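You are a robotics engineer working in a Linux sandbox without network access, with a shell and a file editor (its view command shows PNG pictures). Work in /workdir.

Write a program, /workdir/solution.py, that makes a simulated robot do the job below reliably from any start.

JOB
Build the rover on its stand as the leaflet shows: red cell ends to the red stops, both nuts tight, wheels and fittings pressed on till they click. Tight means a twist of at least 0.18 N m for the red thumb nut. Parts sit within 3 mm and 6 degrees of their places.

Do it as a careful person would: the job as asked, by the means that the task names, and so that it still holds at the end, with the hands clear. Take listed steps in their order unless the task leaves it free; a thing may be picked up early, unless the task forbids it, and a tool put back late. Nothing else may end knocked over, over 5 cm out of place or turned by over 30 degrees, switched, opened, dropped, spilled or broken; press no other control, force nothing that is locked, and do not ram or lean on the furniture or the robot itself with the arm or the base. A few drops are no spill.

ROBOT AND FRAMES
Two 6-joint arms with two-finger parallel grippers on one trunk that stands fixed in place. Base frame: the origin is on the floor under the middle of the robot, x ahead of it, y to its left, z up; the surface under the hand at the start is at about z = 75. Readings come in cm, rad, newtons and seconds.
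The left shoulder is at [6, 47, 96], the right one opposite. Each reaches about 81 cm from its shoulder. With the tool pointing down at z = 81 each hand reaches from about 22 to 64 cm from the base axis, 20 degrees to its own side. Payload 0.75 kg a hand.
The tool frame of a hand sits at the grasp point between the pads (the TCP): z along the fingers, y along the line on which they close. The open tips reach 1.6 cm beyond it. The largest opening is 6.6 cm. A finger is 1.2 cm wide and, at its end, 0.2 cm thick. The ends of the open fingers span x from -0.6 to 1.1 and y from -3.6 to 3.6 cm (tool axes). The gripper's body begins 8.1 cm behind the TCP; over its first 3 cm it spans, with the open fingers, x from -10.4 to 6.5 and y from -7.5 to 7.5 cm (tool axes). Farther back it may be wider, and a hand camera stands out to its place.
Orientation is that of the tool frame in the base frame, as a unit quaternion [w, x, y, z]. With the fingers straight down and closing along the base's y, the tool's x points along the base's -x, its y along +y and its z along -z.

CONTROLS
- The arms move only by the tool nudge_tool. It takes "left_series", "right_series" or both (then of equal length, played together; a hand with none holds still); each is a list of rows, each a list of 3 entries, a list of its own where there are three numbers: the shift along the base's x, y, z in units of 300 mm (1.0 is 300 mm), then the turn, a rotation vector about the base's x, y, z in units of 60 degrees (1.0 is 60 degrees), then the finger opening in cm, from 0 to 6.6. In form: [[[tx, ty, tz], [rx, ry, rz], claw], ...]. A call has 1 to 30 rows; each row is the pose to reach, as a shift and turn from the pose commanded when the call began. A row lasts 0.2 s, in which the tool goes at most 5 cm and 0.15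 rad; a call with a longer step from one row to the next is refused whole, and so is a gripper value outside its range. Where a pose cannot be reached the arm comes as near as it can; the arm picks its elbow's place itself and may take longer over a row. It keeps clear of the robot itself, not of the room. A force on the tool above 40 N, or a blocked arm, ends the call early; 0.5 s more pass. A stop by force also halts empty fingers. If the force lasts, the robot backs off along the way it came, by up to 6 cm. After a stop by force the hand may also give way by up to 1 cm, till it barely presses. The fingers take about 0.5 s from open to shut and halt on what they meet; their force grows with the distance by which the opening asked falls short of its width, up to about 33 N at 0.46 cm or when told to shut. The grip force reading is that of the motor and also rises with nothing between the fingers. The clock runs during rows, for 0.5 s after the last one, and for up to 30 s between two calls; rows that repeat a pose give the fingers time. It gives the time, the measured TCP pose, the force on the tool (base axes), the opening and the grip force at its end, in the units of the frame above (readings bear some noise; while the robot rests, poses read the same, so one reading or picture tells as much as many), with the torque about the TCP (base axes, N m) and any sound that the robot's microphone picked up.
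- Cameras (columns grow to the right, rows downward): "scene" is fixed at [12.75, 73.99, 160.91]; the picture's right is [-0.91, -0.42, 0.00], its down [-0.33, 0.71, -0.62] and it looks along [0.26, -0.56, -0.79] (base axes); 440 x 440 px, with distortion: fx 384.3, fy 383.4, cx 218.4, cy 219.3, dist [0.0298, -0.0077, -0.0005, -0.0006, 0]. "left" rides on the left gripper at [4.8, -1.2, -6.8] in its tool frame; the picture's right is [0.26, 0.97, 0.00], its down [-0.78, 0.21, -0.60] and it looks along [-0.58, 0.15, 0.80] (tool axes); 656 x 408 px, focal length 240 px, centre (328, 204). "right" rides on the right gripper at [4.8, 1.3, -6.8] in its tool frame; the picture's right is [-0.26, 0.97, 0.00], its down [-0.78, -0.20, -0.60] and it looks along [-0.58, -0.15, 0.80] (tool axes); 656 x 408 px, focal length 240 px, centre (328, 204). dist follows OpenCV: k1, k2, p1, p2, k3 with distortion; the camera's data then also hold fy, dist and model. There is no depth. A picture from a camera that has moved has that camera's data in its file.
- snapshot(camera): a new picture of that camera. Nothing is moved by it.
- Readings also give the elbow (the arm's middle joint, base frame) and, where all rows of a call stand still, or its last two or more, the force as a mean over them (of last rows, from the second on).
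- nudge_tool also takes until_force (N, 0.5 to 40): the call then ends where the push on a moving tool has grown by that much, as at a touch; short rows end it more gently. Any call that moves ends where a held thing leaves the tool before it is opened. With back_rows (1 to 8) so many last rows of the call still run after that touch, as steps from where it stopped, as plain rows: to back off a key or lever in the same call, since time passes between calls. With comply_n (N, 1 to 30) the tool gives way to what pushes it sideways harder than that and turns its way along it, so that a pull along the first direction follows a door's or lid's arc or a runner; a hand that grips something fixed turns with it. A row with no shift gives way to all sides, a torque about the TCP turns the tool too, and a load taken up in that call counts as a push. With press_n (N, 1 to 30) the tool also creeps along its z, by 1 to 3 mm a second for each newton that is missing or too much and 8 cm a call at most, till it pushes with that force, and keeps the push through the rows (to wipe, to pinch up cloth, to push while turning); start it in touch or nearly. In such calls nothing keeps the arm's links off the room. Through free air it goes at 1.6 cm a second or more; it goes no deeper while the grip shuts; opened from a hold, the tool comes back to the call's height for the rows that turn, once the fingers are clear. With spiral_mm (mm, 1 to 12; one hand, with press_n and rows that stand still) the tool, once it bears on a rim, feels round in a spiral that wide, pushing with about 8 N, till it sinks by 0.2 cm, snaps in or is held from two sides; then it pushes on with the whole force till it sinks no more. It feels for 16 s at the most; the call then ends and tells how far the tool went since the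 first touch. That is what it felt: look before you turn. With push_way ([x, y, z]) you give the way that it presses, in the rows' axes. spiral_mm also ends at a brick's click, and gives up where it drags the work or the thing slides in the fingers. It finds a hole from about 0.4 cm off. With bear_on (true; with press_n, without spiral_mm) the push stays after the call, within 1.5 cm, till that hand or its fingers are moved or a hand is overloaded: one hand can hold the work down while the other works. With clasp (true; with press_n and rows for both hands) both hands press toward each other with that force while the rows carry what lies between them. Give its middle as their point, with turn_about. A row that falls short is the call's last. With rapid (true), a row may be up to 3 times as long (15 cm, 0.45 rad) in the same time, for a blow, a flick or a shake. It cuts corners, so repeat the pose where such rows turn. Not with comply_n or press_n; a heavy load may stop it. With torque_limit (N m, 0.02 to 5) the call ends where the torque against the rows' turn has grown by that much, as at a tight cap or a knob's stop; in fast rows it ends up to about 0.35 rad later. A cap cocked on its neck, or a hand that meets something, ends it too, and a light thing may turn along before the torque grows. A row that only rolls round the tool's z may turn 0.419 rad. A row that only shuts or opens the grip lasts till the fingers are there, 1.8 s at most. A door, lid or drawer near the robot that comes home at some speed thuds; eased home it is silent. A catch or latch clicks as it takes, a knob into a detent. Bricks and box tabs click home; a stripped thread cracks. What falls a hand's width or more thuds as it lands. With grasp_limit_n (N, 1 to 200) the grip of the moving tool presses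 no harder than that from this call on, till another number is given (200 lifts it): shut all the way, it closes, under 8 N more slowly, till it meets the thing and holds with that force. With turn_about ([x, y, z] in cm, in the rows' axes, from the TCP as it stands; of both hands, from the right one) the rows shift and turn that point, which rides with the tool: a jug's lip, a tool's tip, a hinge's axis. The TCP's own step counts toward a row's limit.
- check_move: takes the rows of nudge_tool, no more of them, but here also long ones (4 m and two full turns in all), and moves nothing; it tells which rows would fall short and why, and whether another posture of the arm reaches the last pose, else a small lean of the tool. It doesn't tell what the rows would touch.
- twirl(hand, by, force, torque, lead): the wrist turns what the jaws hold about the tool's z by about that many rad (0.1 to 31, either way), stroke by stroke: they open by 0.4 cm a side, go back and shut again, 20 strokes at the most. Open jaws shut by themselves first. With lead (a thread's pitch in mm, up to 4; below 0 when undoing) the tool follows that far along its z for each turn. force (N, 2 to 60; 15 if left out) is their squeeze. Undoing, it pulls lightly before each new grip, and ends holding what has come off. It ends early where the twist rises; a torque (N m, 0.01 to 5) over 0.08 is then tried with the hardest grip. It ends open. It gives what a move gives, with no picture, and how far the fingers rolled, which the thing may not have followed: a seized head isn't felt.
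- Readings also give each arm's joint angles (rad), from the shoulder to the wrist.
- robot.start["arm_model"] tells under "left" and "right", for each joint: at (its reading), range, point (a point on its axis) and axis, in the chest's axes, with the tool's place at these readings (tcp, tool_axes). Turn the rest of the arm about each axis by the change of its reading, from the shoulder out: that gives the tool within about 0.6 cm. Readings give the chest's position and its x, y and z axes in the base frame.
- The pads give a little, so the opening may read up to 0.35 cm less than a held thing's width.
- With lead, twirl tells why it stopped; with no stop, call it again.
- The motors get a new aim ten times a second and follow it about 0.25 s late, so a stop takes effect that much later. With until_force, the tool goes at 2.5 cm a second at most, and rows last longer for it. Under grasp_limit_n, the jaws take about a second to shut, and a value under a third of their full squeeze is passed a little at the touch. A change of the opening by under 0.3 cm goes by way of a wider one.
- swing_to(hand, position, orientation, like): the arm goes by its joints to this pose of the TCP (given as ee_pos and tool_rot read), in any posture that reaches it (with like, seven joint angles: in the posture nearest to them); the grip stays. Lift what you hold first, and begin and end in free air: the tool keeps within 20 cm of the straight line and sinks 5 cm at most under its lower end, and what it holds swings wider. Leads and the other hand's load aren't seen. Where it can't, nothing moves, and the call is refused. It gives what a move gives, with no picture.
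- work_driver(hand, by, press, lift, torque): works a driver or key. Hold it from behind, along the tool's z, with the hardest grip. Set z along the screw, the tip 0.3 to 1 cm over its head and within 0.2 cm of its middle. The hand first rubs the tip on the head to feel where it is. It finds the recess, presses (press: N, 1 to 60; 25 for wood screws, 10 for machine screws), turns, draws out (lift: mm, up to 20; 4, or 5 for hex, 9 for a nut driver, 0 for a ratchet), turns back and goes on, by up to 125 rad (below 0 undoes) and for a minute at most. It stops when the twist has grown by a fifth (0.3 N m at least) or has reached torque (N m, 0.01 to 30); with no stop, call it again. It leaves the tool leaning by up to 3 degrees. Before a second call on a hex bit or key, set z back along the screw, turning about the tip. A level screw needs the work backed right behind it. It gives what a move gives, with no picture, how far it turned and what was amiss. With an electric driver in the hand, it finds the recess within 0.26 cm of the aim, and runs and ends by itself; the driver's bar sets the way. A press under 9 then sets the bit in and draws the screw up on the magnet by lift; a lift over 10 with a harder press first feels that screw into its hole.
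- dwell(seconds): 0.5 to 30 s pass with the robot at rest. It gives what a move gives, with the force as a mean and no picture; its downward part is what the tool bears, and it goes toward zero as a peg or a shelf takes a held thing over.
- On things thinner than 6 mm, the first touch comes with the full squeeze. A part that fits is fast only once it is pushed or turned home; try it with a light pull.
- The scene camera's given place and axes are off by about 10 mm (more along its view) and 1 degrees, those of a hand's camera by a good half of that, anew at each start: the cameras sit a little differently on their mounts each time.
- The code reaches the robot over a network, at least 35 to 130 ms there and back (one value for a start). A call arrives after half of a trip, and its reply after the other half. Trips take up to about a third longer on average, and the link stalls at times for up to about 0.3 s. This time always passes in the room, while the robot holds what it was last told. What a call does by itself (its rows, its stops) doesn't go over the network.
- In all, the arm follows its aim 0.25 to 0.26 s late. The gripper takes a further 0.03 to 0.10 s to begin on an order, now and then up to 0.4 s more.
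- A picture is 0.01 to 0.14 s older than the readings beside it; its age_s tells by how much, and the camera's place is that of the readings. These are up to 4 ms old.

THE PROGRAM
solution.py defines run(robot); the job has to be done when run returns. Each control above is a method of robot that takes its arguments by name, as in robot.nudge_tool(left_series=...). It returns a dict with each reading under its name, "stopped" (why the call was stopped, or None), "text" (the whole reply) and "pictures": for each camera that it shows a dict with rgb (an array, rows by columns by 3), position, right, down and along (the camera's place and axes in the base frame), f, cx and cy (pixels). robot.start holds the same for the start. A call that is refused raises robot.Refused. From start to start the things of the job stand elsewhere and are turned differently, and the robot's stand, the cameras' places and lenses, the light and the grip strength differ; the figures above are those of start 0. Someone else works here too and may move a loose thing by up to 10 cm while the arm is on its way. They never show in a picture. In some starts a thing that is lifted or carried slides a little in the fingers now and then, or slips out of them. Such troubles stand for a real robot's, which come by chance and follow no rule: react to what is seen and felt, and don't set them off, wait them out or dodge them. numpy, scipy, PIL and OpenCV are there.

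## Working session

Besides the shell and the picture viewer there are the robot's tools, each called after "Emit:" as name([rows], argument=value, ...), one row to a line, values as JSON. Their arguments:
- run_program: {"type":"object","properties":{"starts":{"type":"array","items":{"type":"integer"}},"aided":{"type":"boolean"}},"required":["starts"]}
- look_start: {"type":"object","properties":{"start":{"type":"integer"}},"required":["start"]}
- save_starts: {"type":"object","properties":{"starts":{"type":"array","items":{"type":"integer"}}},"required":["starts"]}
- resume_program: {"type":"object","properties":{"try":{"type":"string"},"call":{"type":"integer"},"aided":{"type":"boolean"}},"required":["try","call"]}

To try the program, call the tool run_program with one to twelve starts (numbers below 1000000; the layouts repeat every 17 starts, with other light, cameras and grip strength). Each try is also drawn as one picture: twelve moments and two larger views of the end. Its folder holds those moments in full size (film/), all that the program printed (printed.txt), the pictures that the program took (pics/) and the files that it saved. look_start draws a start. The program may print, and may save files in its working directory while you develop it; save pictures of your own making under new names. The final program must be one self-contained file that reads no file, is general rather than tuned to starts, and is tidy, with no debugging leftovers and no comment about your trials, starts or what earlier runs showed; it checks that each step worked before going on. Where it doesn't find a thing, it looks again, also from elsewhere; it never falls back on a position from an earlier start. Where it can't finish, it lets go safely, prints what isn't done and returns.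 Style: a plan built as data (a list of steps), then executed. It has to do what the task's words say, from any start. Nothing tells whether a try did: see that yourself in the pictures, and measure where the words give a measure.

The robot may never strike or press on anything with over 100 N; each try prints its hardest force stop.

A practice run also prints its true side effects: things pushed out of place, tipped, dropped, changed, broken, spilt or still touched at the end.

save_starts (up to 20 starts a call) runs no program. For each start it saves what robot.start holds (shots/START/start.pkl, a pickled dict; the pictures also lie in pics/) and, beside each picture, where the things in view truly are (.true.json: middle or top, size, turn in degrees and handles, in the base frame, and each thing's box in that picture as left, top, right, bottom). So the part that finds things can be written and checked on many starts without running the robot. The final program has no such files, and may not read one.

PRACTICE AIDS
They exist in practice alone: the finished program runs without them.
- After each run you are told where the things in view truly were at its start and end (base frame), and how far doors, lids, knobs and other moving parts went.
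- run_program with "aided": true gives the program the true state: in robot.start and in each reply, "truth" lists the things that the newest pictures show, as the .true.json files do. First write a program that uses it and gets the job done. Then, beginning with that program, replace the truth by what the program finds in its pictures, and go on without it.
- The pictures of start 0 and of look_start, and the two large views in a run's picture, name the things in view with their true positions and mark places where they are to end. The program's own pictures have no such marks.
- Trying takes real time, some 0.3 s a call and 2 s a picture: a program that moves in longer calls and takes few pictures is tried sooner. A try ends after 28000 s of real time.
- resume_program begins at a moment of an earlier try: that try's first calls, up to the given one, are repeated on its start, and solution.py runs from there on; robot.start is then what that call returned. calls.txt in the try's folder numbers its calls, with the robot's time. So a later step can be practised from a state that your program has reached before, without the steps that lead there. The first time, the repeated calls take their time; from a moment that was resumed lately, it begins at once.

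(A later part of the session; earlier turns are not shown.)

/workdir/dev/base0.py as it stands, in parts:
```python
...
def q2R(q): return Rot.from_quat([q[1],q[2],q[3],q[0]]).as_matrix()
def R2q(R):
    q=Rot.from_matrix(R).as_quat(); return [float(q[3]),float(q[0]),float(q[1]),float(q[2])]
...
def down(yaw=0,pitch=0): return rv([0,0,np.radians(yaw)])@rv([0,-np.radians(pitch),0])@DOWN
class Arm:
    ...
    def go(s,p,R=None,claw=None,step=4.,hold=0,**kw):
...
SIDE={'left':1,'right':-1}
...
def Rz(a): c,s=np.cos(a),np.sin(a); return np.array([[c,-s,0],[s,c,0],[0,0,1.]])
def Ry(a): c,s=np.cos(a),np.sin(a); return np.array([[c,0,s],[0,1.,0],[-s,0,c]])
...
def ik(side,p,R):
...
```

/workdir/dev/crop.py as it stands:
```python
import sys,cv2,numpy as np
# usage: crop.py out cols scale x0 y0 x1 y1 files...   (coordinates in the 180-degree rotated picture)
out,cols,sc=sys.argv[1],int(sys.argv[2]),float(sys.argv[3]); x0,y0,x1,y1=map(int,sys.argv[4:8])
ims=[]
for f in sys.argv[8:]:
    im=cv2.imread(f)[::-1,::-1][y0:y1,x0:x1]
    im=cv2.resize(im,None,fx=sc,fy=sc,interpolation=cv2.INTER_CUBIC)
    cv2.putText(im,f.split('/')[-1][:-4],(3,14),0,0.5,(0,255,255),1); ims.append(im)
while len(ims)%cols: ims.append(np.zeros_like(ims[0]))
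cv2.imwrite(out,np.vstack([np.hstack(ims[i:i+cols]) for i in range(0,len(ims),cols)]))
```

View /workdir/v.png

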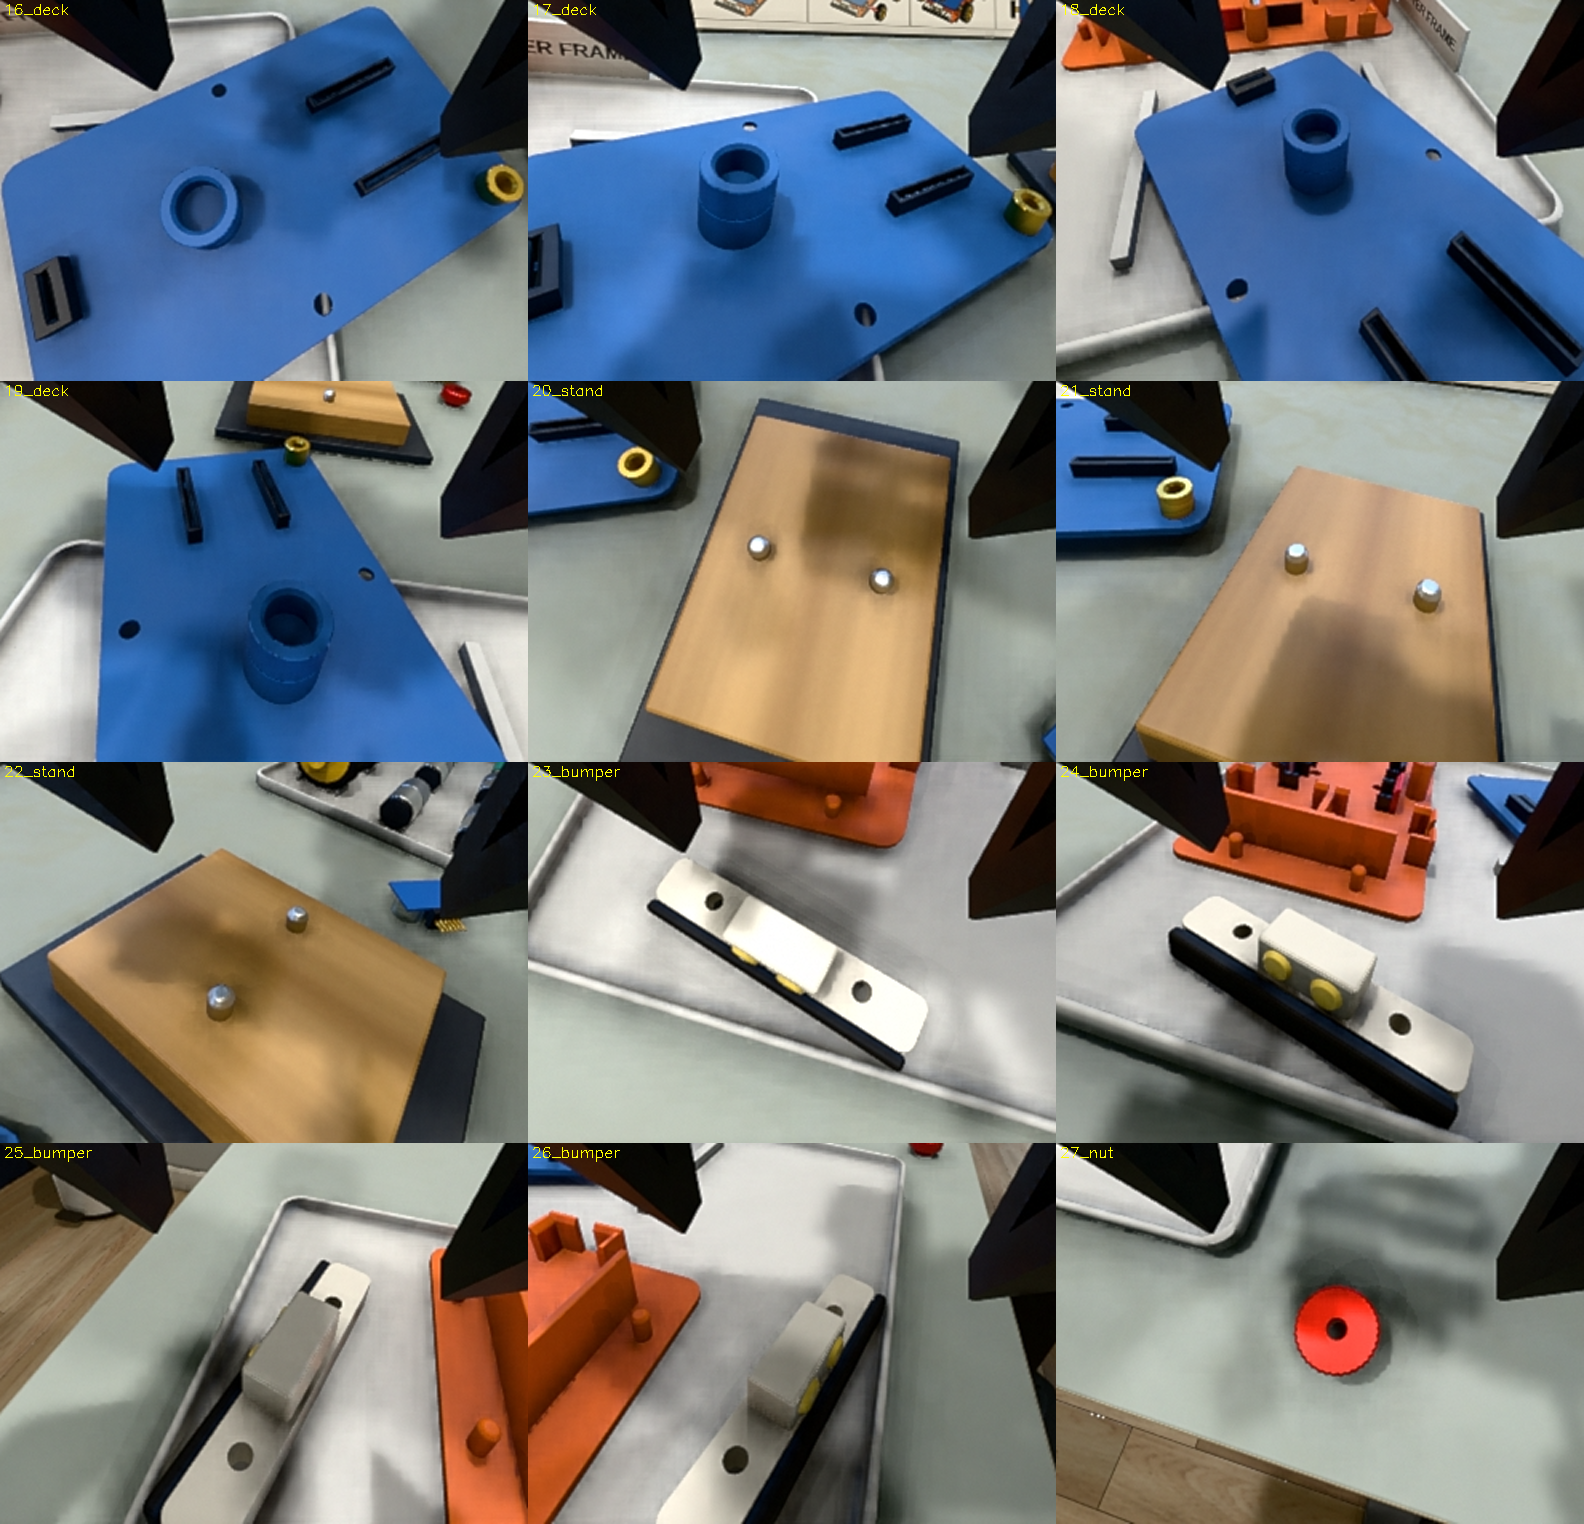

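View /workdir/v2.png

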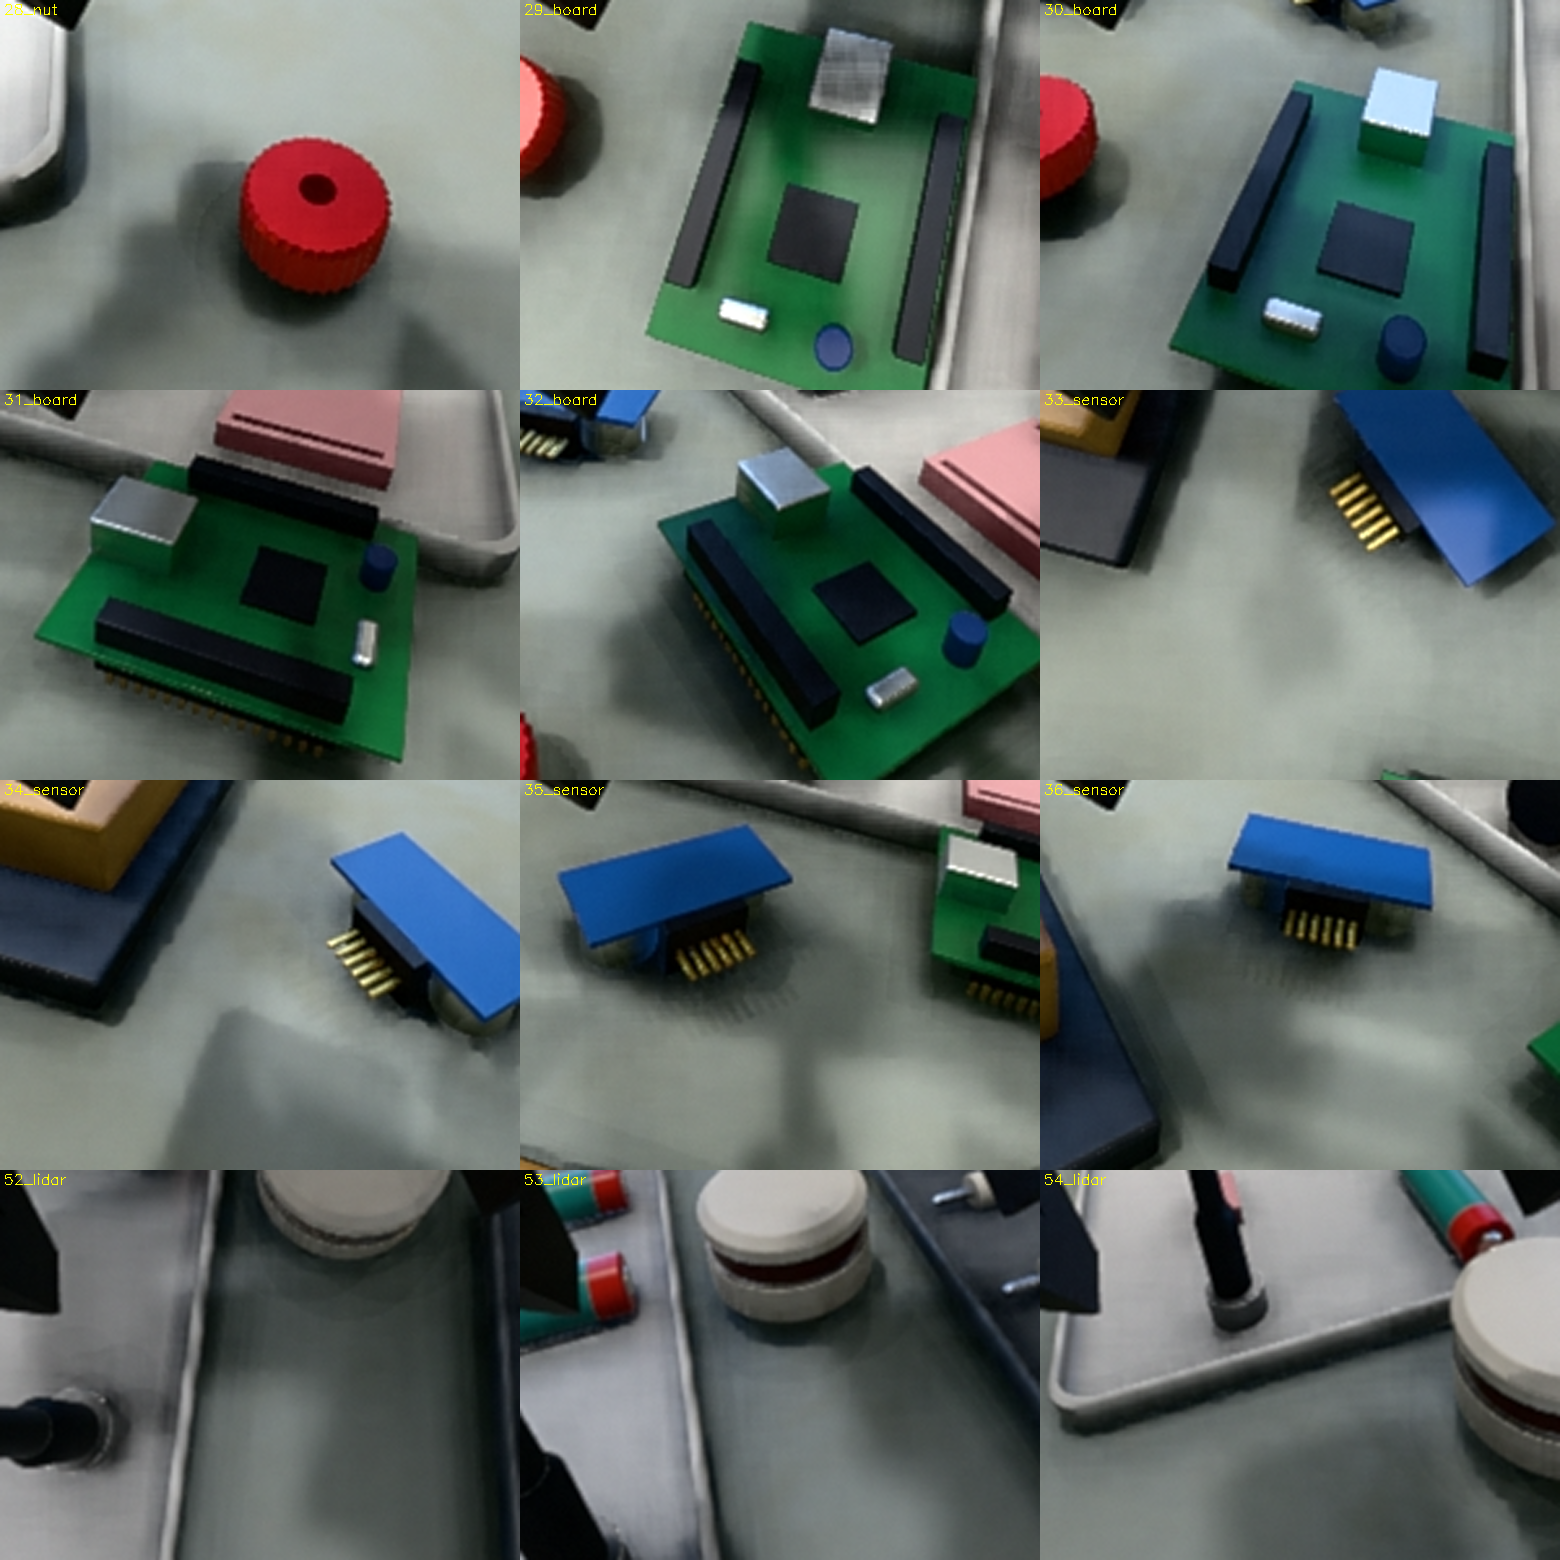

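```bash
cd /workdir; python3 dev/crop.py v.png 3 1.6 150 170 480 408 sv/3[789]* sv/4[0-7]* sv/49* sv/5[0179]*
```

```text
(no output)
```

View /workdir/v.png

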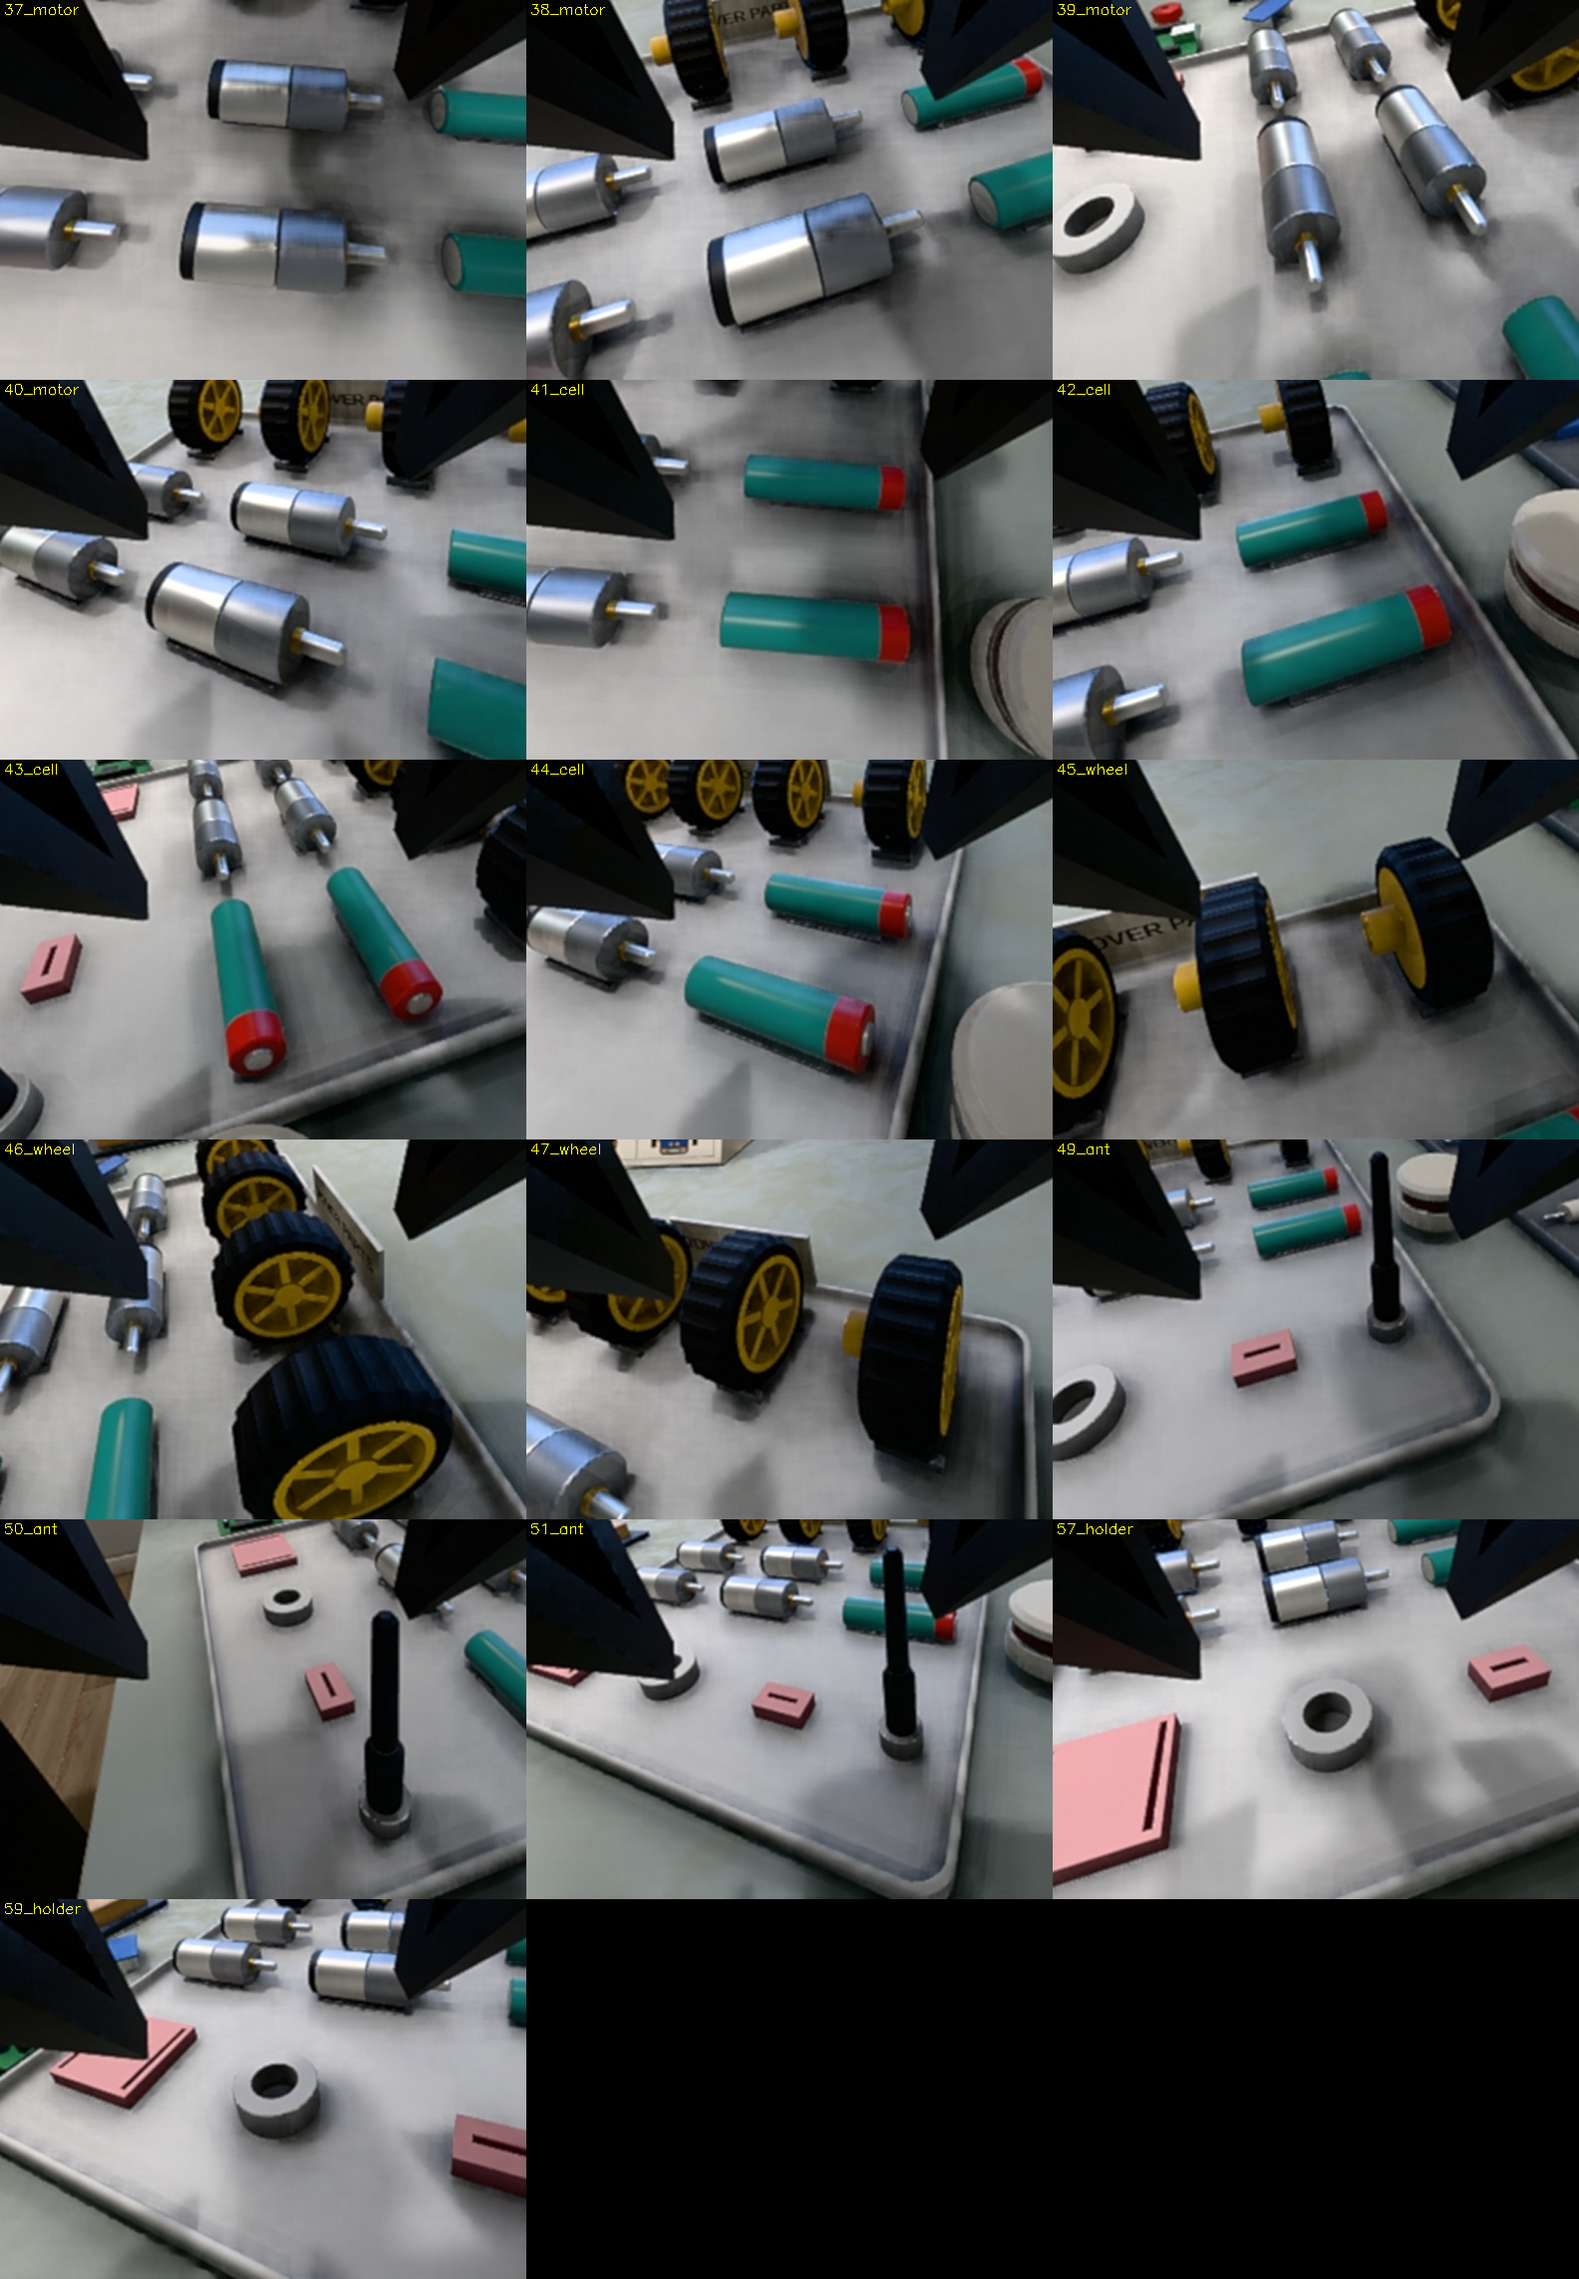

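```bash
cd /workdir; cat >> dev/base0.py <<'EOF'
def fk(side,q):
    s=-SIDE[side]; R=Rz(s*q[0])@Ry(q[1]); p=np.array([6,47.*SIDE[side],96])+R@[5.955,0,30]
    R=R@Ry(q[2]); p=p+R@[0,0,30.]; R=R@Rz(s*q[3])@Ry(q[4])@Rz(s*q[5])
    return p+R@[0,0,19.97],R
EOF
cat dev/base0.py > solution.py; cat >> solution.py <<'EOF'
def run(robot):
    L=Arm(robot,'left'); log=[]
    t0=time.time()
    p=np.array([48,28,90.]); R=down(0,5)
    r=robot.swing_to(hand='left',position=list(p),orientation=R2q(R)); L.last=r; L.pc=p; L.Rc=R
    log.append(('swing',p,R,r))
    q0=ik('left',p,R)
    def goq(q,tag,**kw):
        p,R=fk('left',q); r=L.go(p,R,**kw); log.append((tag,p,R,r))
    # all joints together: staircase
    sg=np.array([1,1,-1,1,1,1])
    for d in list(np.arange(0,0.05,0.004))+list(np.arange(0.05,-0.05,-0.004))+list(np.arange(-0.05,0.01,0.004)):
        goq(q0+sg*d,'stair')
    for i in range(3):
        r=robot.dwell(seconds=1+4*i); log.append(('dwell',L.pc,L.Rc,r))
    rng=np.random.default_rng(1)
    for i in range(40):
        q=q0+rng.uniform(-1,1,6)*[.06,.06,.06,.15,.15,.15]
        goq(q,'rand',step=4. if i%2 else 0.5)
        if i%4==0: goq(q,'hold')
    print(time.time()-t0)
    pickle.dump(log,open('log.pkl','wb'))
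EOF
```

```text
(no output)
```

Emit:
run_program(starts=[2,3,4])

```text
start 2: the program ran to its end; ended at 143 s after 107 calls; force stops 0; side effects: none; picture: runs/007_start2/film.png
truly, at the start (base frame, cm): build stand middle [47.5, 20.0, 76.8], turned -90.0 degrees; orange chassis middle [47.4, 56.3, 77.4], turned -90.0 degrees; blue deck middle [50.6, 37.6, 77.7], turned -158.0 degrees; gear motor middle [48.1, -0.7, 76.6], turned -172.0 degrees; gear motor middle [48.1, -9.9, 76.6], turned -172.0 degrees; gear motor middle [42.7, -0.7, 76.6], turned -172.0 degrees; gear motor middle [42.7, -9.9, 76.6], turned -172.0 degrees; teal cell middle [48.1, -18.9, 76.3], turned -160.0 degrees; teal cell middle [42.7, -18.9, 76.3], turned -160.0 degrees; rover wheel middle [55.1, 0.8, 78.4], turned -103.0 degrees; rover wheel middle [55.1, -5.9, 78.4], turned -103.0 degrees; rover wheel middle [55.1, -12.6, 78.4], turned -103.0 degrees; rover wheel middle [55.1, -19.3, 78.4], turned -103.0 degrees; red thumb nut middle [28.1, 31.3, 75.8], turned -119.0 degrees; red thumb nut middle [34.9, 13.8, 75.8], turned 72.0 degrees; white bumper middle [32.1, 53.9, 76.7], turned -105.0 degrees
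truly, at the end (base frame, cm): build stand middle [47.5, 20.0, 76.8], turned -90.0 degrees; orange chassis middle [47.4, 56.3, 77.4], turned -90.0 degrees; blue deck middle [50.6, 37.6, 77.7], turned -158.0 degrees; gear motor middle [48.1, -0.7, 76.6], turned -172.0 degrees; gear motor middle [48.1, -9.9, 76.6], turned -172.0 degrees; gear motor middle [42.7, -0.7, 76.6], turned -172.0 degrees; gear motor middle [42.7, -9.9, 76.6], turned -172.0 degrees; teal cell middle [48.1, -18.9, 76.3], turned -160.0 degrees; teal cell middle [42.7, -18.9, 76.3], turned -160.0 degrees; rover wheel middle [55.1, 0.8, 78.4], turned -103.0 degrees; rover wheel middle [55.1, -5.9, 78.4], turned -103.0 degrees; rover wheel middle [55.1, -12.6, 78.4], turned -103.0 degrees; rover wheel middle [55.1, -19.3, 78.4], turned -103.0 degrees; red thumb nut middle [28.1, 31.3, 75.8], turned -119.0 degrees; red thumb nut middle [34.9, 13.8, 75.8], turned 72.0 degrees; white bumper middle [32.1, 53.9, 76.7], turned -105.0 degrees
160.69163060188293

start 3: the program ran to its end; ended at 138 s after 107 calls; force stops 0; side effects: none; picture: runs/007_start3/film.png
truly, at the start (base frame, cm): build stand middle [47.5, 15.0, 76.8], turned -90.0 degrees; orange chassis middle [47.4, 51.3, 77.4], turned -90.0 degrees; blue deck middle [50.7, 31.1, 77.7], turned -113.0 degrees; gear motor middle [48.1, -5.7, 76.6], turned -173.0 degrees; gear motor middle [48.1, -14.9, 76.6], turned -173.0 degrees; gear motor middle [42.7, -5.7, 76.6], turned -173.0 degrees; gear motor middle [42.7, -14.9, 76.6], turned -173.0 degrees; teal cell middle [48.1, -23.9, 76.3], turned -161.0 degrees; teal cell middle [42.7, -23.9, 76.3], turned -161.0 degrees; rover wheel middle [55.1, -4.2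, 78.4], turned -104.0 degrees; rover wheel middle [55.1, -10.9, 78.4], turned -104.0 degrees; rover wheel middle [55.1, -17.6, 78.4], turned -104.0 degrees; rover wheel middle [55.1, -24.3, 78.4], turned -104.0 degrees; red thumb nut middle [29.2, 26.9, 75.8], turned -142.0 degrees; red thumb nut middle [30.6, 3.6, 75.8], turned 70.0 degrees; white bumper middle [33.1, 51.3, 76.7], turned -90.0 degrees
truly, at the end (base frame, cm): build stand middle [47.5, 15.0, 76.8], turned -90.0 degrees; orange chassis middle [47.4, 51.3, 77.4], turned -90.0 degrees; blue deck middle [50.7, 31.1, 77.7], turned -113.0 degrees; gear motor middle [48.1, -5.7, 76.6], turned -173.0 degrees; gear motor middle [48.1, -14.9, 76.6], turned -173.0 degrees; gear motor middle [42.7, -5.7, 76.6], turned -173.0 degrees; gear motor middle [42.7, -14.9, 76.6], turned -173.0 degrees; teal cell middle [48.1, -23.9, 76.3], turned -161.0 degrees; teal cell middle [42.7, -23.9, 76.3], turned -161.0 degrees; rover wheel middle [55.1, -4.2, 78.4], turned -104.0 degrees; rover wheel middle [55.1, -10.9, 78.4], turned -104.0 degrees; rover wheel middle [55.1, -17.6, 78.4], turned -104.0 degrees; rover wheel middle [55.1, -24.3, 78.4], turned -104.0 degrees; red thumb nut middle [29.2, 26.9, 75.8], turned -142.0 degrees; red thumb nut middle [30.6, 3.6, 75.8], turned 70.0 degrees; white bumper middle [33.1, 51.3, 76.7], turned -90.0 degrees
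149.75703406333923

start 4: the program ran to its end; ended at 143 s after 107 calls; force stops 0; side effects: none; picture: runs/007_start4/film.png
truly, at the start (base frame, cm): build stand middle [45.3, 25.3, 76.8], turned -138.0 degrees; orange chassis middle [52.3, 56.3, 77.4], turned -90.0 degrees; blue deck middle [53.3, 42.5, 77.7], turned -90.0 degrees; gear motor middle [53.1, -0.7, 76.6], turned -174.0 degrees; gear motor middle [53.1, -9.9, 76.6], turned -174.0 degrees; gear motor middle [47.7, -0.7, 76.6], turned -174.0 degrees; gear motor middle [47.7, -9.9, 76.6], turned -174.0 degrees; teal cell middle [53.1, -18.9, 76.3], turned -162.0 degrees; teal cell middle [47.7, -18.9, 76.3], turned -162.0 degrees; rover wheel middle [60.1, 0.8, 78.4], turned -104.0 degrees; rover wheel middle [60.1, -5.9, 78.4], turned -104.0 degrees; rover wheel middle [60.1, -12.6, 78.4], turned -104.0 degrees; rover wheel middle [60.1, -19.3, 78.4], turned -104.0 degrees; red thumb nut middle [30.9, 54.1, 75.8], turned -34.0 degrees; red thumb nut middle [61.2, 30.1, 75.8], turned -60.0 degrees; white bumper middle [36.8, 57.1, 76.7], turned -90.0 degrees
truly, at the end (base frame, cm): build stand middle [45.3, 25.3, 76.8], turned -138.0 degrees; orange chassis middle [52.3, 56.3, 77.4], turned -90.0 degrees; blue deck middle [53.3, 42.5, 77.7], turned -90.0 degrees; gear motor middle [53.1, -0.7, 76.6], turned -174.0 degrees; gear motor middle [53.1, -9.9, 76.6], turned -174.0 degrees; gear motor middle [47.7, -0.7, 76.6], turned -174.0 degrees; gear motor middle [47.7, -9.9, 76.6], turned -174.0 degrees; teal cell middle [53.1, -18.9, 76.3], turned -162.0 degrees; teal cell middle [47.7, -18.9, 76.3], turned -162.0 degrees; rover wheel middle [60.1, 0.8,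 78.4], turned -104.0 degrees; rover wheel middle [60.1, -5.9, 78.4], turned -104.0 degrees; rover wheel middle [60.1, -12.6, 78.4], turned -104.0 degrees; rover wheel middle [60.1, -19.3, 78.4], turned -104.0 degrees; red thumb nut middle [30.9, 54.1, 75.8], turned -34.0 degrees; red thumb nut middle [61.2, 30.1, 75.8], turned -60.0 degrees; white bumper middle [36.8, 57.1, 76.7], turned -90.0 degrees
155.79447031021118
```

```bash
cd /workdir; ls -la --time-style=full-iso runs/00[789]*/log.pkl runs/00[789]*/solution.py
```

```text
-rw-r--r-- 1 agent agent 216114 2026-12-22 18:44:51.768555258 +0000 runs/007_start2/log.pkl
-rw-r--r-- 1 agent agent   3824 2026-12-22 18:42:10.064333438 +0000 runs/007_start2/solution.py
-rw-r--r-- 1 agent agent 216291 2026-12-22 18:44:39.724527623 +0000 runs/007_start3/log.pkl
-rw-r--r-- 1 agent agent   3824 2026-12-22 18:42:08.905404389 +0000 runs/007_start3/solution.py
-rw-r--r-- 1 agent agent 215691 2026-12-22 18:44:44.824521231 +0000 runs/007_start4/log.pkl
-rw-r--r-- 1 agent agent   3824 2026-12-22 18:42:07.683132025 +0000 runs/007_start4/solution.py
```

```bash
cd /workdir; python3 - <<'EOF'
import sys; sys.path.insert(0,'dev')
from base0 import *
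np.set_printoptions(precision=1,suppress=True,linewidth=200)
log=pickle.load(open('runs/007_start2/log.pkl','rb'))
q0=ik('left',log[0][1],log[0][2])
for k,(tag,p,R,r) in enumerate(log):
    if k>80 or (tag=='stair' and k%2): continue
    qc=ik('left',p,R); qm=ik('left',r['left_ee_pos'],q2R(r['left_tool_rot']))
    print(tag[:4],(qc-q0)*1e3,'lag',(qc-qm)*1e3,np.array(r['left_contact_force']),np.array(r['left_torque'])*100)
EOF
```

```text
swin [0. 0. 0. 0. 0. 0.] lag [ 0.1 -6.9  1.6  0.8 -7.6 -6.2] [ 0.5 -0.4  1.5] [1. 1. 4.]
stai [ 4.  4. -4.  4.  4.  4.] lag [ 3.5 -7.8 -5.2  3.9  2.4 -0.7] [-0.9  1.   1.3] [-1.  1. -8.]
stai [ 12.  12. -12.  12.  12.  12.] lag [  5.6  -4.  -13.7   2.4   5.9   3.5] [-1.  -0.1  0.9] [-3. -1. -5.]
stai [ 20.  20. -20.  20.  20.  20.] lag [  5.3  -5.5 -20.8   4.    5.3   2. ] [-3.4  1.5  0.7] [-1. -2. -3.]
stai [ 28.  28. -28.  28.  28.  28.] lag [  4.8  -6.8 -16.8   2.2   1.6   3.8] [-1.7  1.1  0.7] [ 4.  7. -3.]
stai [ 36.  36. -36.  36.  36.  36.] lag [  5.   -5.7 -22.    1.4   6.5   7.7] [-3.3  2.6  0. ] [ 1. -3. -2.]
stai [ 44.  44. -44.  44.  44.  44.] lag [  5.1 -10.2 -14.7   2.4  -0.8   4.7] [-3.4  2.  -0.6] [ 2. -4. -4.]
stai [ 50.  50. -50.  50.  50.  50.] lag [  6.3  -6.6 -18.5   2.5   3.8   4.4] [-3.1  1.8  0.9] [-3. -7. -5.]
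stai [ 42.  42. -42.  42.  42.  42.] lag [ -0.4 -14.5 -10.   -1.5  -2.2  -2. ] [-0.4  1.1 -0.2] [4. 5. 5.]
stai [ 34.  34. -34.  34.  34.  34.] lag [ -3.6 -23.   -1.6  -2.5  -2.2  -0.1] [0.4 0.1 0.1] [ 4. -5.  7.]
stai [ 26.  26. -26.  26.  26.  26.] lag [ -2.6 -30.9   2.2  -3.7  -2.5  -0. ] [ 3.3 -2.9  0.1] [5. 2. 3.]
stai [ 18.  18. -18.  18.  18.  18.] lag [ -6.8 -35.    4.3  -4.8  -5.   -7.2] [ 2.2 -2.3 -1.4] [ 0. -3.  3.]
stai [ 10.  10. -10.  10.  10.  10.] lag [ -5.9 -28.6  -3.   -3.1   1.4  -0.7] [ 3.5 -1.8 -1.4] [1. 5. 5.]
stai [ 2.  2. -2.  2.  2.  2.] lag [ -3.8 -32.1   2.3  -3.6  -7.1   0.3] [ 4.5 -1.3 -1.3] [1. 3. 3.]
stai [-6. -6.  6. -6. -6. -6.] lag [ -5.4 -30.   -2.   -1.9   0.8  -5.9] [ 3.6 -1.8 -0.3] [-2.  2.  8.]
stai [-14. -14.  14. -14. -14. -14.] lag [ -7.  -30.7  -0.8  -2.3  -1.9  -9. ] [ 3.3 -0.8 -0.7] [0. 5. 1.]
stai [-22. -22.  22. -22. -22. -22.] lag [ -4.2 -36.2   6.1  -3.3  -9.5   0.8] [ 3.4 -2.2 -1.6] [3. 6. 5.]
stai [-30. -30.  30. -30. -30. -30.] lag [ -4.1 -33.2   3.   -5.1  -4.3  -2.3] [ 2.7 -1.1 -0.5] [-3.  5.  6.]
stai [-38. -38.  38. -38. -38. -38.] lag [ -5.2 -30.6   2.1  -2.   -5.   -4.6] [ 3.8 -2.6 -1.1] [-2.  8.  4.]
stai [-46. -46.  46. -46. -46. -46.] lag [ -4.8 -31.5   0.5  -4.8  -3.4  -5. ] [ 4.3 -2.1 -0.7] [2. 6. 9.]
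stai [-46. -46.  46. -46. -46. -46.] lag [  0.5 -26.   -3.4  -2.8  -3.3   7.4] [ 3.2 -1.5 -0.2] [0. 5. 1.]
stai [-38. -38.  38. -38. -38. -38.] lag [  5.3 -16.5 -12.8   5.1   2.2   2.4] [ 0.7  1.1 -0.6] [ 0. -4. -5.]
stai [-30. -30.  30. -30. -30. -30.] lag [  7.1  -9.2 -19.9   0.8   3.4   4. ] [-2.3  2.3 -0.7] [-5. -5. -2.]
stai [-22. -22.  22. -22. -22. -22.] lag [  7.   -6.4 -16.8  -0.4  -4.2   4.7] [-4.6  3.  -0.8] [-2.  1.  0.]
stai [-14. -14.  14. -14. -14. -14.] lag [  6.9  -6.3 -18.   -2.6  -2.1   7.2] [-2.8  1.7  0.6] [ 6.  5. -4.]
stai [-6. -6.  6. -6. -6. -6.] lag [  4.7  -7.1 -19.7   6.3   3.3   2.6] [-4.8  2.6  0.3] [-2. -3. -7.]
stai [ 2.  2. -2.  2.  2.  2.] lag [  4.   -9.  -16.7   4.9   0.9   4.3] [-3.3  1.6 -1.5] [ 1. -4. -2.]
dwel [ 6.  6. -6.  6.  6.  6.] lag [  4.9 -10.8 -13.5  -0.9  -1.4   5.6] [-3.3  1.   0. ] [ 0.  5. -5.]
dwel [ 6.  6. -6.  6.  6.  6.] lag [  4.  -11.2 -11.4   0.1  -1.3   4.3] [-1.   1.2 -0.6] [ 0.  1. -6.]
dwel [ 6.  6. -6.  6.  6.  6.] lag [  2.4 -12.8 -10.3   1.2   1.1   4.2] [-1.   0.5  0.2] [ 0.  4. -1.]
rand [  1.4  54.1 -42.7 134.6 -56.5 -23. ] lag [ -2.   -9.  -17.4   5.7  -3.   -6.3] [-3.3  2.5  0.3] [ 4.  4. -1.]
hold [  1.4  54.1 -42.7 134.6 -56.5 -23. ] lag [ -1.3  -9.9 -16.8   3.5  -1.9  -4.5] [-3.6  1.9 -0.2] [2. 2. 3.]
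rand [  39.3  -10.9    6.  -141.7   76.1   11.4] lag [  2.6 -31.9   3.2  -8.9   0.1   2.8] [ 4.7 -1.9 -0.3] [-7. -2.  0.]
rand [ -20.4   34.6  -23.6  -14.  -109.8  -29.1] lag [ -5.1  -8.6 -16.4   1.7  -3.7  -2. ] [-4.   0.8 -0.1] [5. 3. 4.]
rand [-35.6 -28.5  30.  -65.9  -4.4 144.2] lag [ -7.  -31.2   2.2  -1.6  -0.1   3.5] [ 3.8 -1.5 -0.7] [ 1.  0. -1.]
rand [  55.4   27.     4.9  -66.9 -101.8  141. ] lag [  7.2  -9.7 -14.7   0.1  -6.   -1.3] [-3.5  1.3  0.2] [9. 2. 0.]
hold [  55.4   27.     4.9  -66.9 -101.8  141. ] lag [  7.8  -9.9 -14.3  -2.   -5.    0.3] [-4.   1.4  0.5] [4. 5. 2.]
rand [  1.9 -46.1  14.8  83.   33.9 125.2] lag [ -3.1 -32.4  -0.9   4.5   3.8   0.8] [ 3.3 -2.2 -0.6] [  3. -10.   3.]
rand [ -55.2    3.4   -4.9 -131.3   42.4  105.8] lag [ -4.9  -7.9 -14.2  -4.1  -5.    1.9] [-5.2  1.2  0.6] [-5. -1.  2.]
rand [ 11.2 -28.8  40.8   2.8   3.3  75.9] lag [  3.7 -31.8   3.8   4.8  -4.3  -5.1] [ 3.5 -1.1 -0.3] [5. 0. 0.]
rand [-42.2  38.4  22.   86.1 -92.5  90.7] lag [ -7.3 -12.1 -12.2   3.1  -7.3   3.7] [-2.2  0.7  0.2] [ 3.  2. -4.]
hold [-42.2  38.4  22.   86.1 -92.5  90.7] lag [ -5.6 -11.7 -11.9  -1.1  -1.8   3.5] [-1.9  0.4  0.3] [5. 4. 2.]
rand [-37.  -50.2  42.6 108.4 113.   -8.4] lag [ -0.  -30.7   2.9   4.4   1.7  -8.1] [ 3.2 -1.8 -0.6] [ 2.  1. -1.]
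rand [-27.1 -59.1  17.5  66.  100.7 -65.4] lag [  5.4 -31.  -15.5  -1.9  -4.2  -1.4] [ 0.1  1.9 -2. ] [1. 6. 6.]
rand [ -34.2   16.7   36.6  139.1 -104.8   -5.3] lag [ -2.1  -8.9   6.2   3.1 -13.    8.4] [ 0.5 -0.8  2.4] [6. 0. 0.]
rand [  47.4   -9.3   10.7 -142.7   52.   125.7] lag [  5.9 -31.4 -15.5  -4.7   2.7   5.7] [-0.6  0.2 -1.5] [-1.  1. -1.]
hold [  47.4   -9.3   10.7 -142.7   52.   125.7] lag [  6.1 -31.5 -14.2  -4.8   1.6   6.1] [-0.1  0.9 -1.6] [-3. -5. -3.]
rand [ 39.2  46.3  19.2 -76.3  80.6 -86.5] lag [-2.2 -6.4 -4.7  3.1  6.  -7.3] [ 0.4 -0.1  1.3] [ 1. -4.  1.]
rand [  39.8  -52.5   39.1 -100.6  -37.5  -55. ] lag [ -1.6 -29.7  -2.1  -1.6   0.2   2.7] [ 3.5 -2.3 -0.6] [2. 1. 3.]
rand [  23.   -38.6  -12.4 -148.3  -71.3  -23.6] lag [ -4.7 -15.2 -16.   -5.1  -8.5   9. ] [-3.1  1.  -1. ] [ 4.  8. -3.]
rand [-47.3  16.  -14.3  67.6  46.2 -20.6] lag [ -5.4  -7.2 -14.9   4.3   6.5   2. ] [-1.8  0.7  0.7] [ 2. -2.  0.]
hold [-47.3  16.  -14.3  67.6  46.2 -20.6] lag [ -4.8  -6.8 -15.6   2.2   7.6   3.4] [-1.2  1.6 -0.4] [-2.  2.  0.]
rand [ 44.1  15.9  37.2 -47.5  13.1 -91.1] lag [  4.1 -10.7   0.   -7.4   0.2  -3.8] [1.7 0.3 1.5] [-6.  1.  8.]
rand [  59.5  -30.8  -29.2 -128.   -72.7   78.9] lag [  7.3 -33.8 -15.   -5.9  -3.1   8.6] [-0.8  0.1 -2. ] [ 0.  4. -3.]
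```

```bash
cd /workdir; python3 - <<'EOF'
import sys; sys.path.insert(0,'dev')
from base0 import *
from scipy.optimize import least_squares
np.set_printoptions(precision=2,suppress=True,linewidth=200)
for s in (2,3,4):
    log=pickle.load(open(f'runs/007_start{s}/log.pkl','rb'))
    QC=np.array([ik('left',p,R) for t,p,R,r in log]); QM=np.array([ik('left',r['left_ee_pos'],q2R(r['left_tool_rot'])) for t,p,R,r in log])
    QJ=np.array([np.delete(r['left_joint angles'],2) for t,p,R,r in log])
    print(s,'ik-vs-joint',(QM-QJ).mean(0)*1e3,(QM-QJ).std(0)*1e3)
    out=[]
    for j in range(6):
        def res(x):
            e=[]
            for k in range(1,len(log)):
                c=QC[k,j]+x[0]+x[2]*(QC[k,1]-QC[0,1])
                e.append(np.clip(QJ[k-1,j],c-x[1],c+x[1])-QJ[k,j])
            return np.array(e)*1e3
        f=least_squares(res,[np.mean(QJ[:,j]-QC[:,j]),0.004,0],x_scale=[1e-3,1e-3,1e-2])
        print('  j',j,f.x*[1e3,1e3,1],'rms',f.fun.std().round(2),'autocorr',np.corrcoef(f.fun[1:],f.fun[:-1])[0,1].round(2))
    H=[np.array(log[k][3]['left_ee_pos'])-log[k-1][3]['left_ee_pos'] for k in range(len(log)) if log[k][0] in('hold','dwell')]
    print(np.array(H).T*10)
    if s==2:
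        P=np.array([np.array(r['left_ee_pos'])-p for t,p,R,r in log]); print(P[20:39].T*10)
        print([r['left_ee_pos'] for t,p,R,r in log][:1], np.array([r['right_ee_pos'] for t,p,R,r in log])[::12].T)
EOF
```

```text
2 ik-vs-joint [ 0.11 -0.15  0.42 -0.41 -0.86  1.12] [0.74 0.92 1.16 1.08 1.26 1.18]
  j 0 [-0.19  5.18  0.  ] rms 1.56 autocorr 0.03
  j 1 [19.04 12.71  0.02] rms 2.11 autocorr 0.28
  j 2 [8.41 9.63 0.  ] rms 2.87 autocorr 0.39
  j 3 [0.51 3.06 0.  ] rms 2.43 autocorr 0.02
  j 4 [ 1.53  3.32 -0.01] rms 3.03 autocorr 0.09
  j 5 [-1.21  4.49  0.  ] rms 2.88 autocorr 0.07
[[ 0.2  0.5  0.4  0.3  0.2  1.2  0.2  0.  -0.1 -0.2 -0.4  1.6  0. ]
 [-1.  -0.5 -0.8 -0.2 -0.2 -0.4  0.  -0.1  0.1  0.2  0.5 -0.2  0.1]
 [ 0.2  0.4 -0.4 -0.2  0.   0.4  0.3  0.  -0.3 -0.3 -1.1  0.3  0.1]]
[[ -2.66  -3.22  -3.66  -3.38  -3.79  -3.89  -3.57  -3.73  -3.38  -3.11  -3.83  -3.73  -3.01  -2.38  -2.84  -2.98  -3.    -3.81  -3.3 ]
 [ -0.75  -2.04  -2.63  -2.42  -1.81  -1.8   -0.9   -1.8   -1.5   -1.6   -2.2   -1.61  -1.31  -1.02  -1.73  -1.54  -1.65  -2.66  -1.87]
 [-13.67 -15.12 -14.98 -14.64 -13.99 -14.86 -14.22 -15.18 -14.35 -14.22 -14.38 -14.55 -15.03 -14.2  -14.47 -13.35 -13.53 -14.51 -14.39]]
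[[47.88, 28.08, 89.72]] [[ 27.46  27.45  27.45  27.45  27.45  27.45  27.45  27.44  27.44]
 [ -8.93  -8.94  -8.94  -8.95  -8.95  -8.95  -8.95  -8.95  -8.95]
 [107.39 107.37 107.37 107.37 107.38 107.39 107.4  107.4  107.41]]
3 ik-vs-joint [ 0.21 -0.02  0.22 -0.56 -0.75  1.16] [0.65 0.83 1.19 0.92 1.25 1.25]
  j 0 [-0.27  5.72  0.  ] rms 1.64 autocorr 0.25
  j 1 [19.16 12.32  0.01] rms 2.21 autocorr 0.16
  j 2 [7.77 6.79 0.01] rms 2.67 autocorr -0.07
  j 3 [0.68 3.18 0.  ] rms 2.76 autocorr -0.12
  j 4 [2.85 2.83 0.01] rms 2.96 autocorr -0.07
  j 5 [-1.29  5.06  0.01] rms 3.03 autocorr 0.17
[[ 0.1  0.5  0.5  0.1  0.3  0.3 -0.4  0.1 -0.1 -0.2 -0.1  0.8  0. ]
 [-0.3 -0.5 -0.7 -0.2 -0.2  0.   0.5  0.   0.1  0.2  0.2 -0.1  0.1]
 [ 0.1  0.2  0.1  0.   0.   0.   0.3  0.  -0.2 -0.3 -0.2  0.1  0. ]]
4 ik-vs-joint [ 0.27 -0.13  0.37 -0.63 -0.95  1.01] [0.8  0.76 1.   1.04 1.25 1.15]
  j 0 [-0.3   4.01  0.01] rms 1.55 autocorr 0.14
  j 1 [19.33 13.2   0.03] rms 1.87 autocorr 0.05
  j 2 [ 8.53 10.04 -0.01] rms 2.94 autocorr 0.14
  j 3 [ 0.55  3.26 -0.01] rms 2.69 autocorr -0.02
  j 4 [2.52 3.24 0.01] rms 3.4 autocorr 0.11
  j 5 [-1.63  5.16  0.03] rms 3.0 autocorr 0.13
[[ 0.1  0.5  0.6  0.   0.1  0.2  0.1  0.   0.  -0.5 -0.4  1.2  0. ]
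 [-0.3 -0.7 -0.7 -0.7 -0.2 -0.1  0.2  0.3  0.1  0.7  0.2  0.3  0.1]
 [ 0.1  0.4  0.3 -0.6  0.1  0.1  0.5 -1.  -0.2 -1.  -0.4  0.   0. ]]
```

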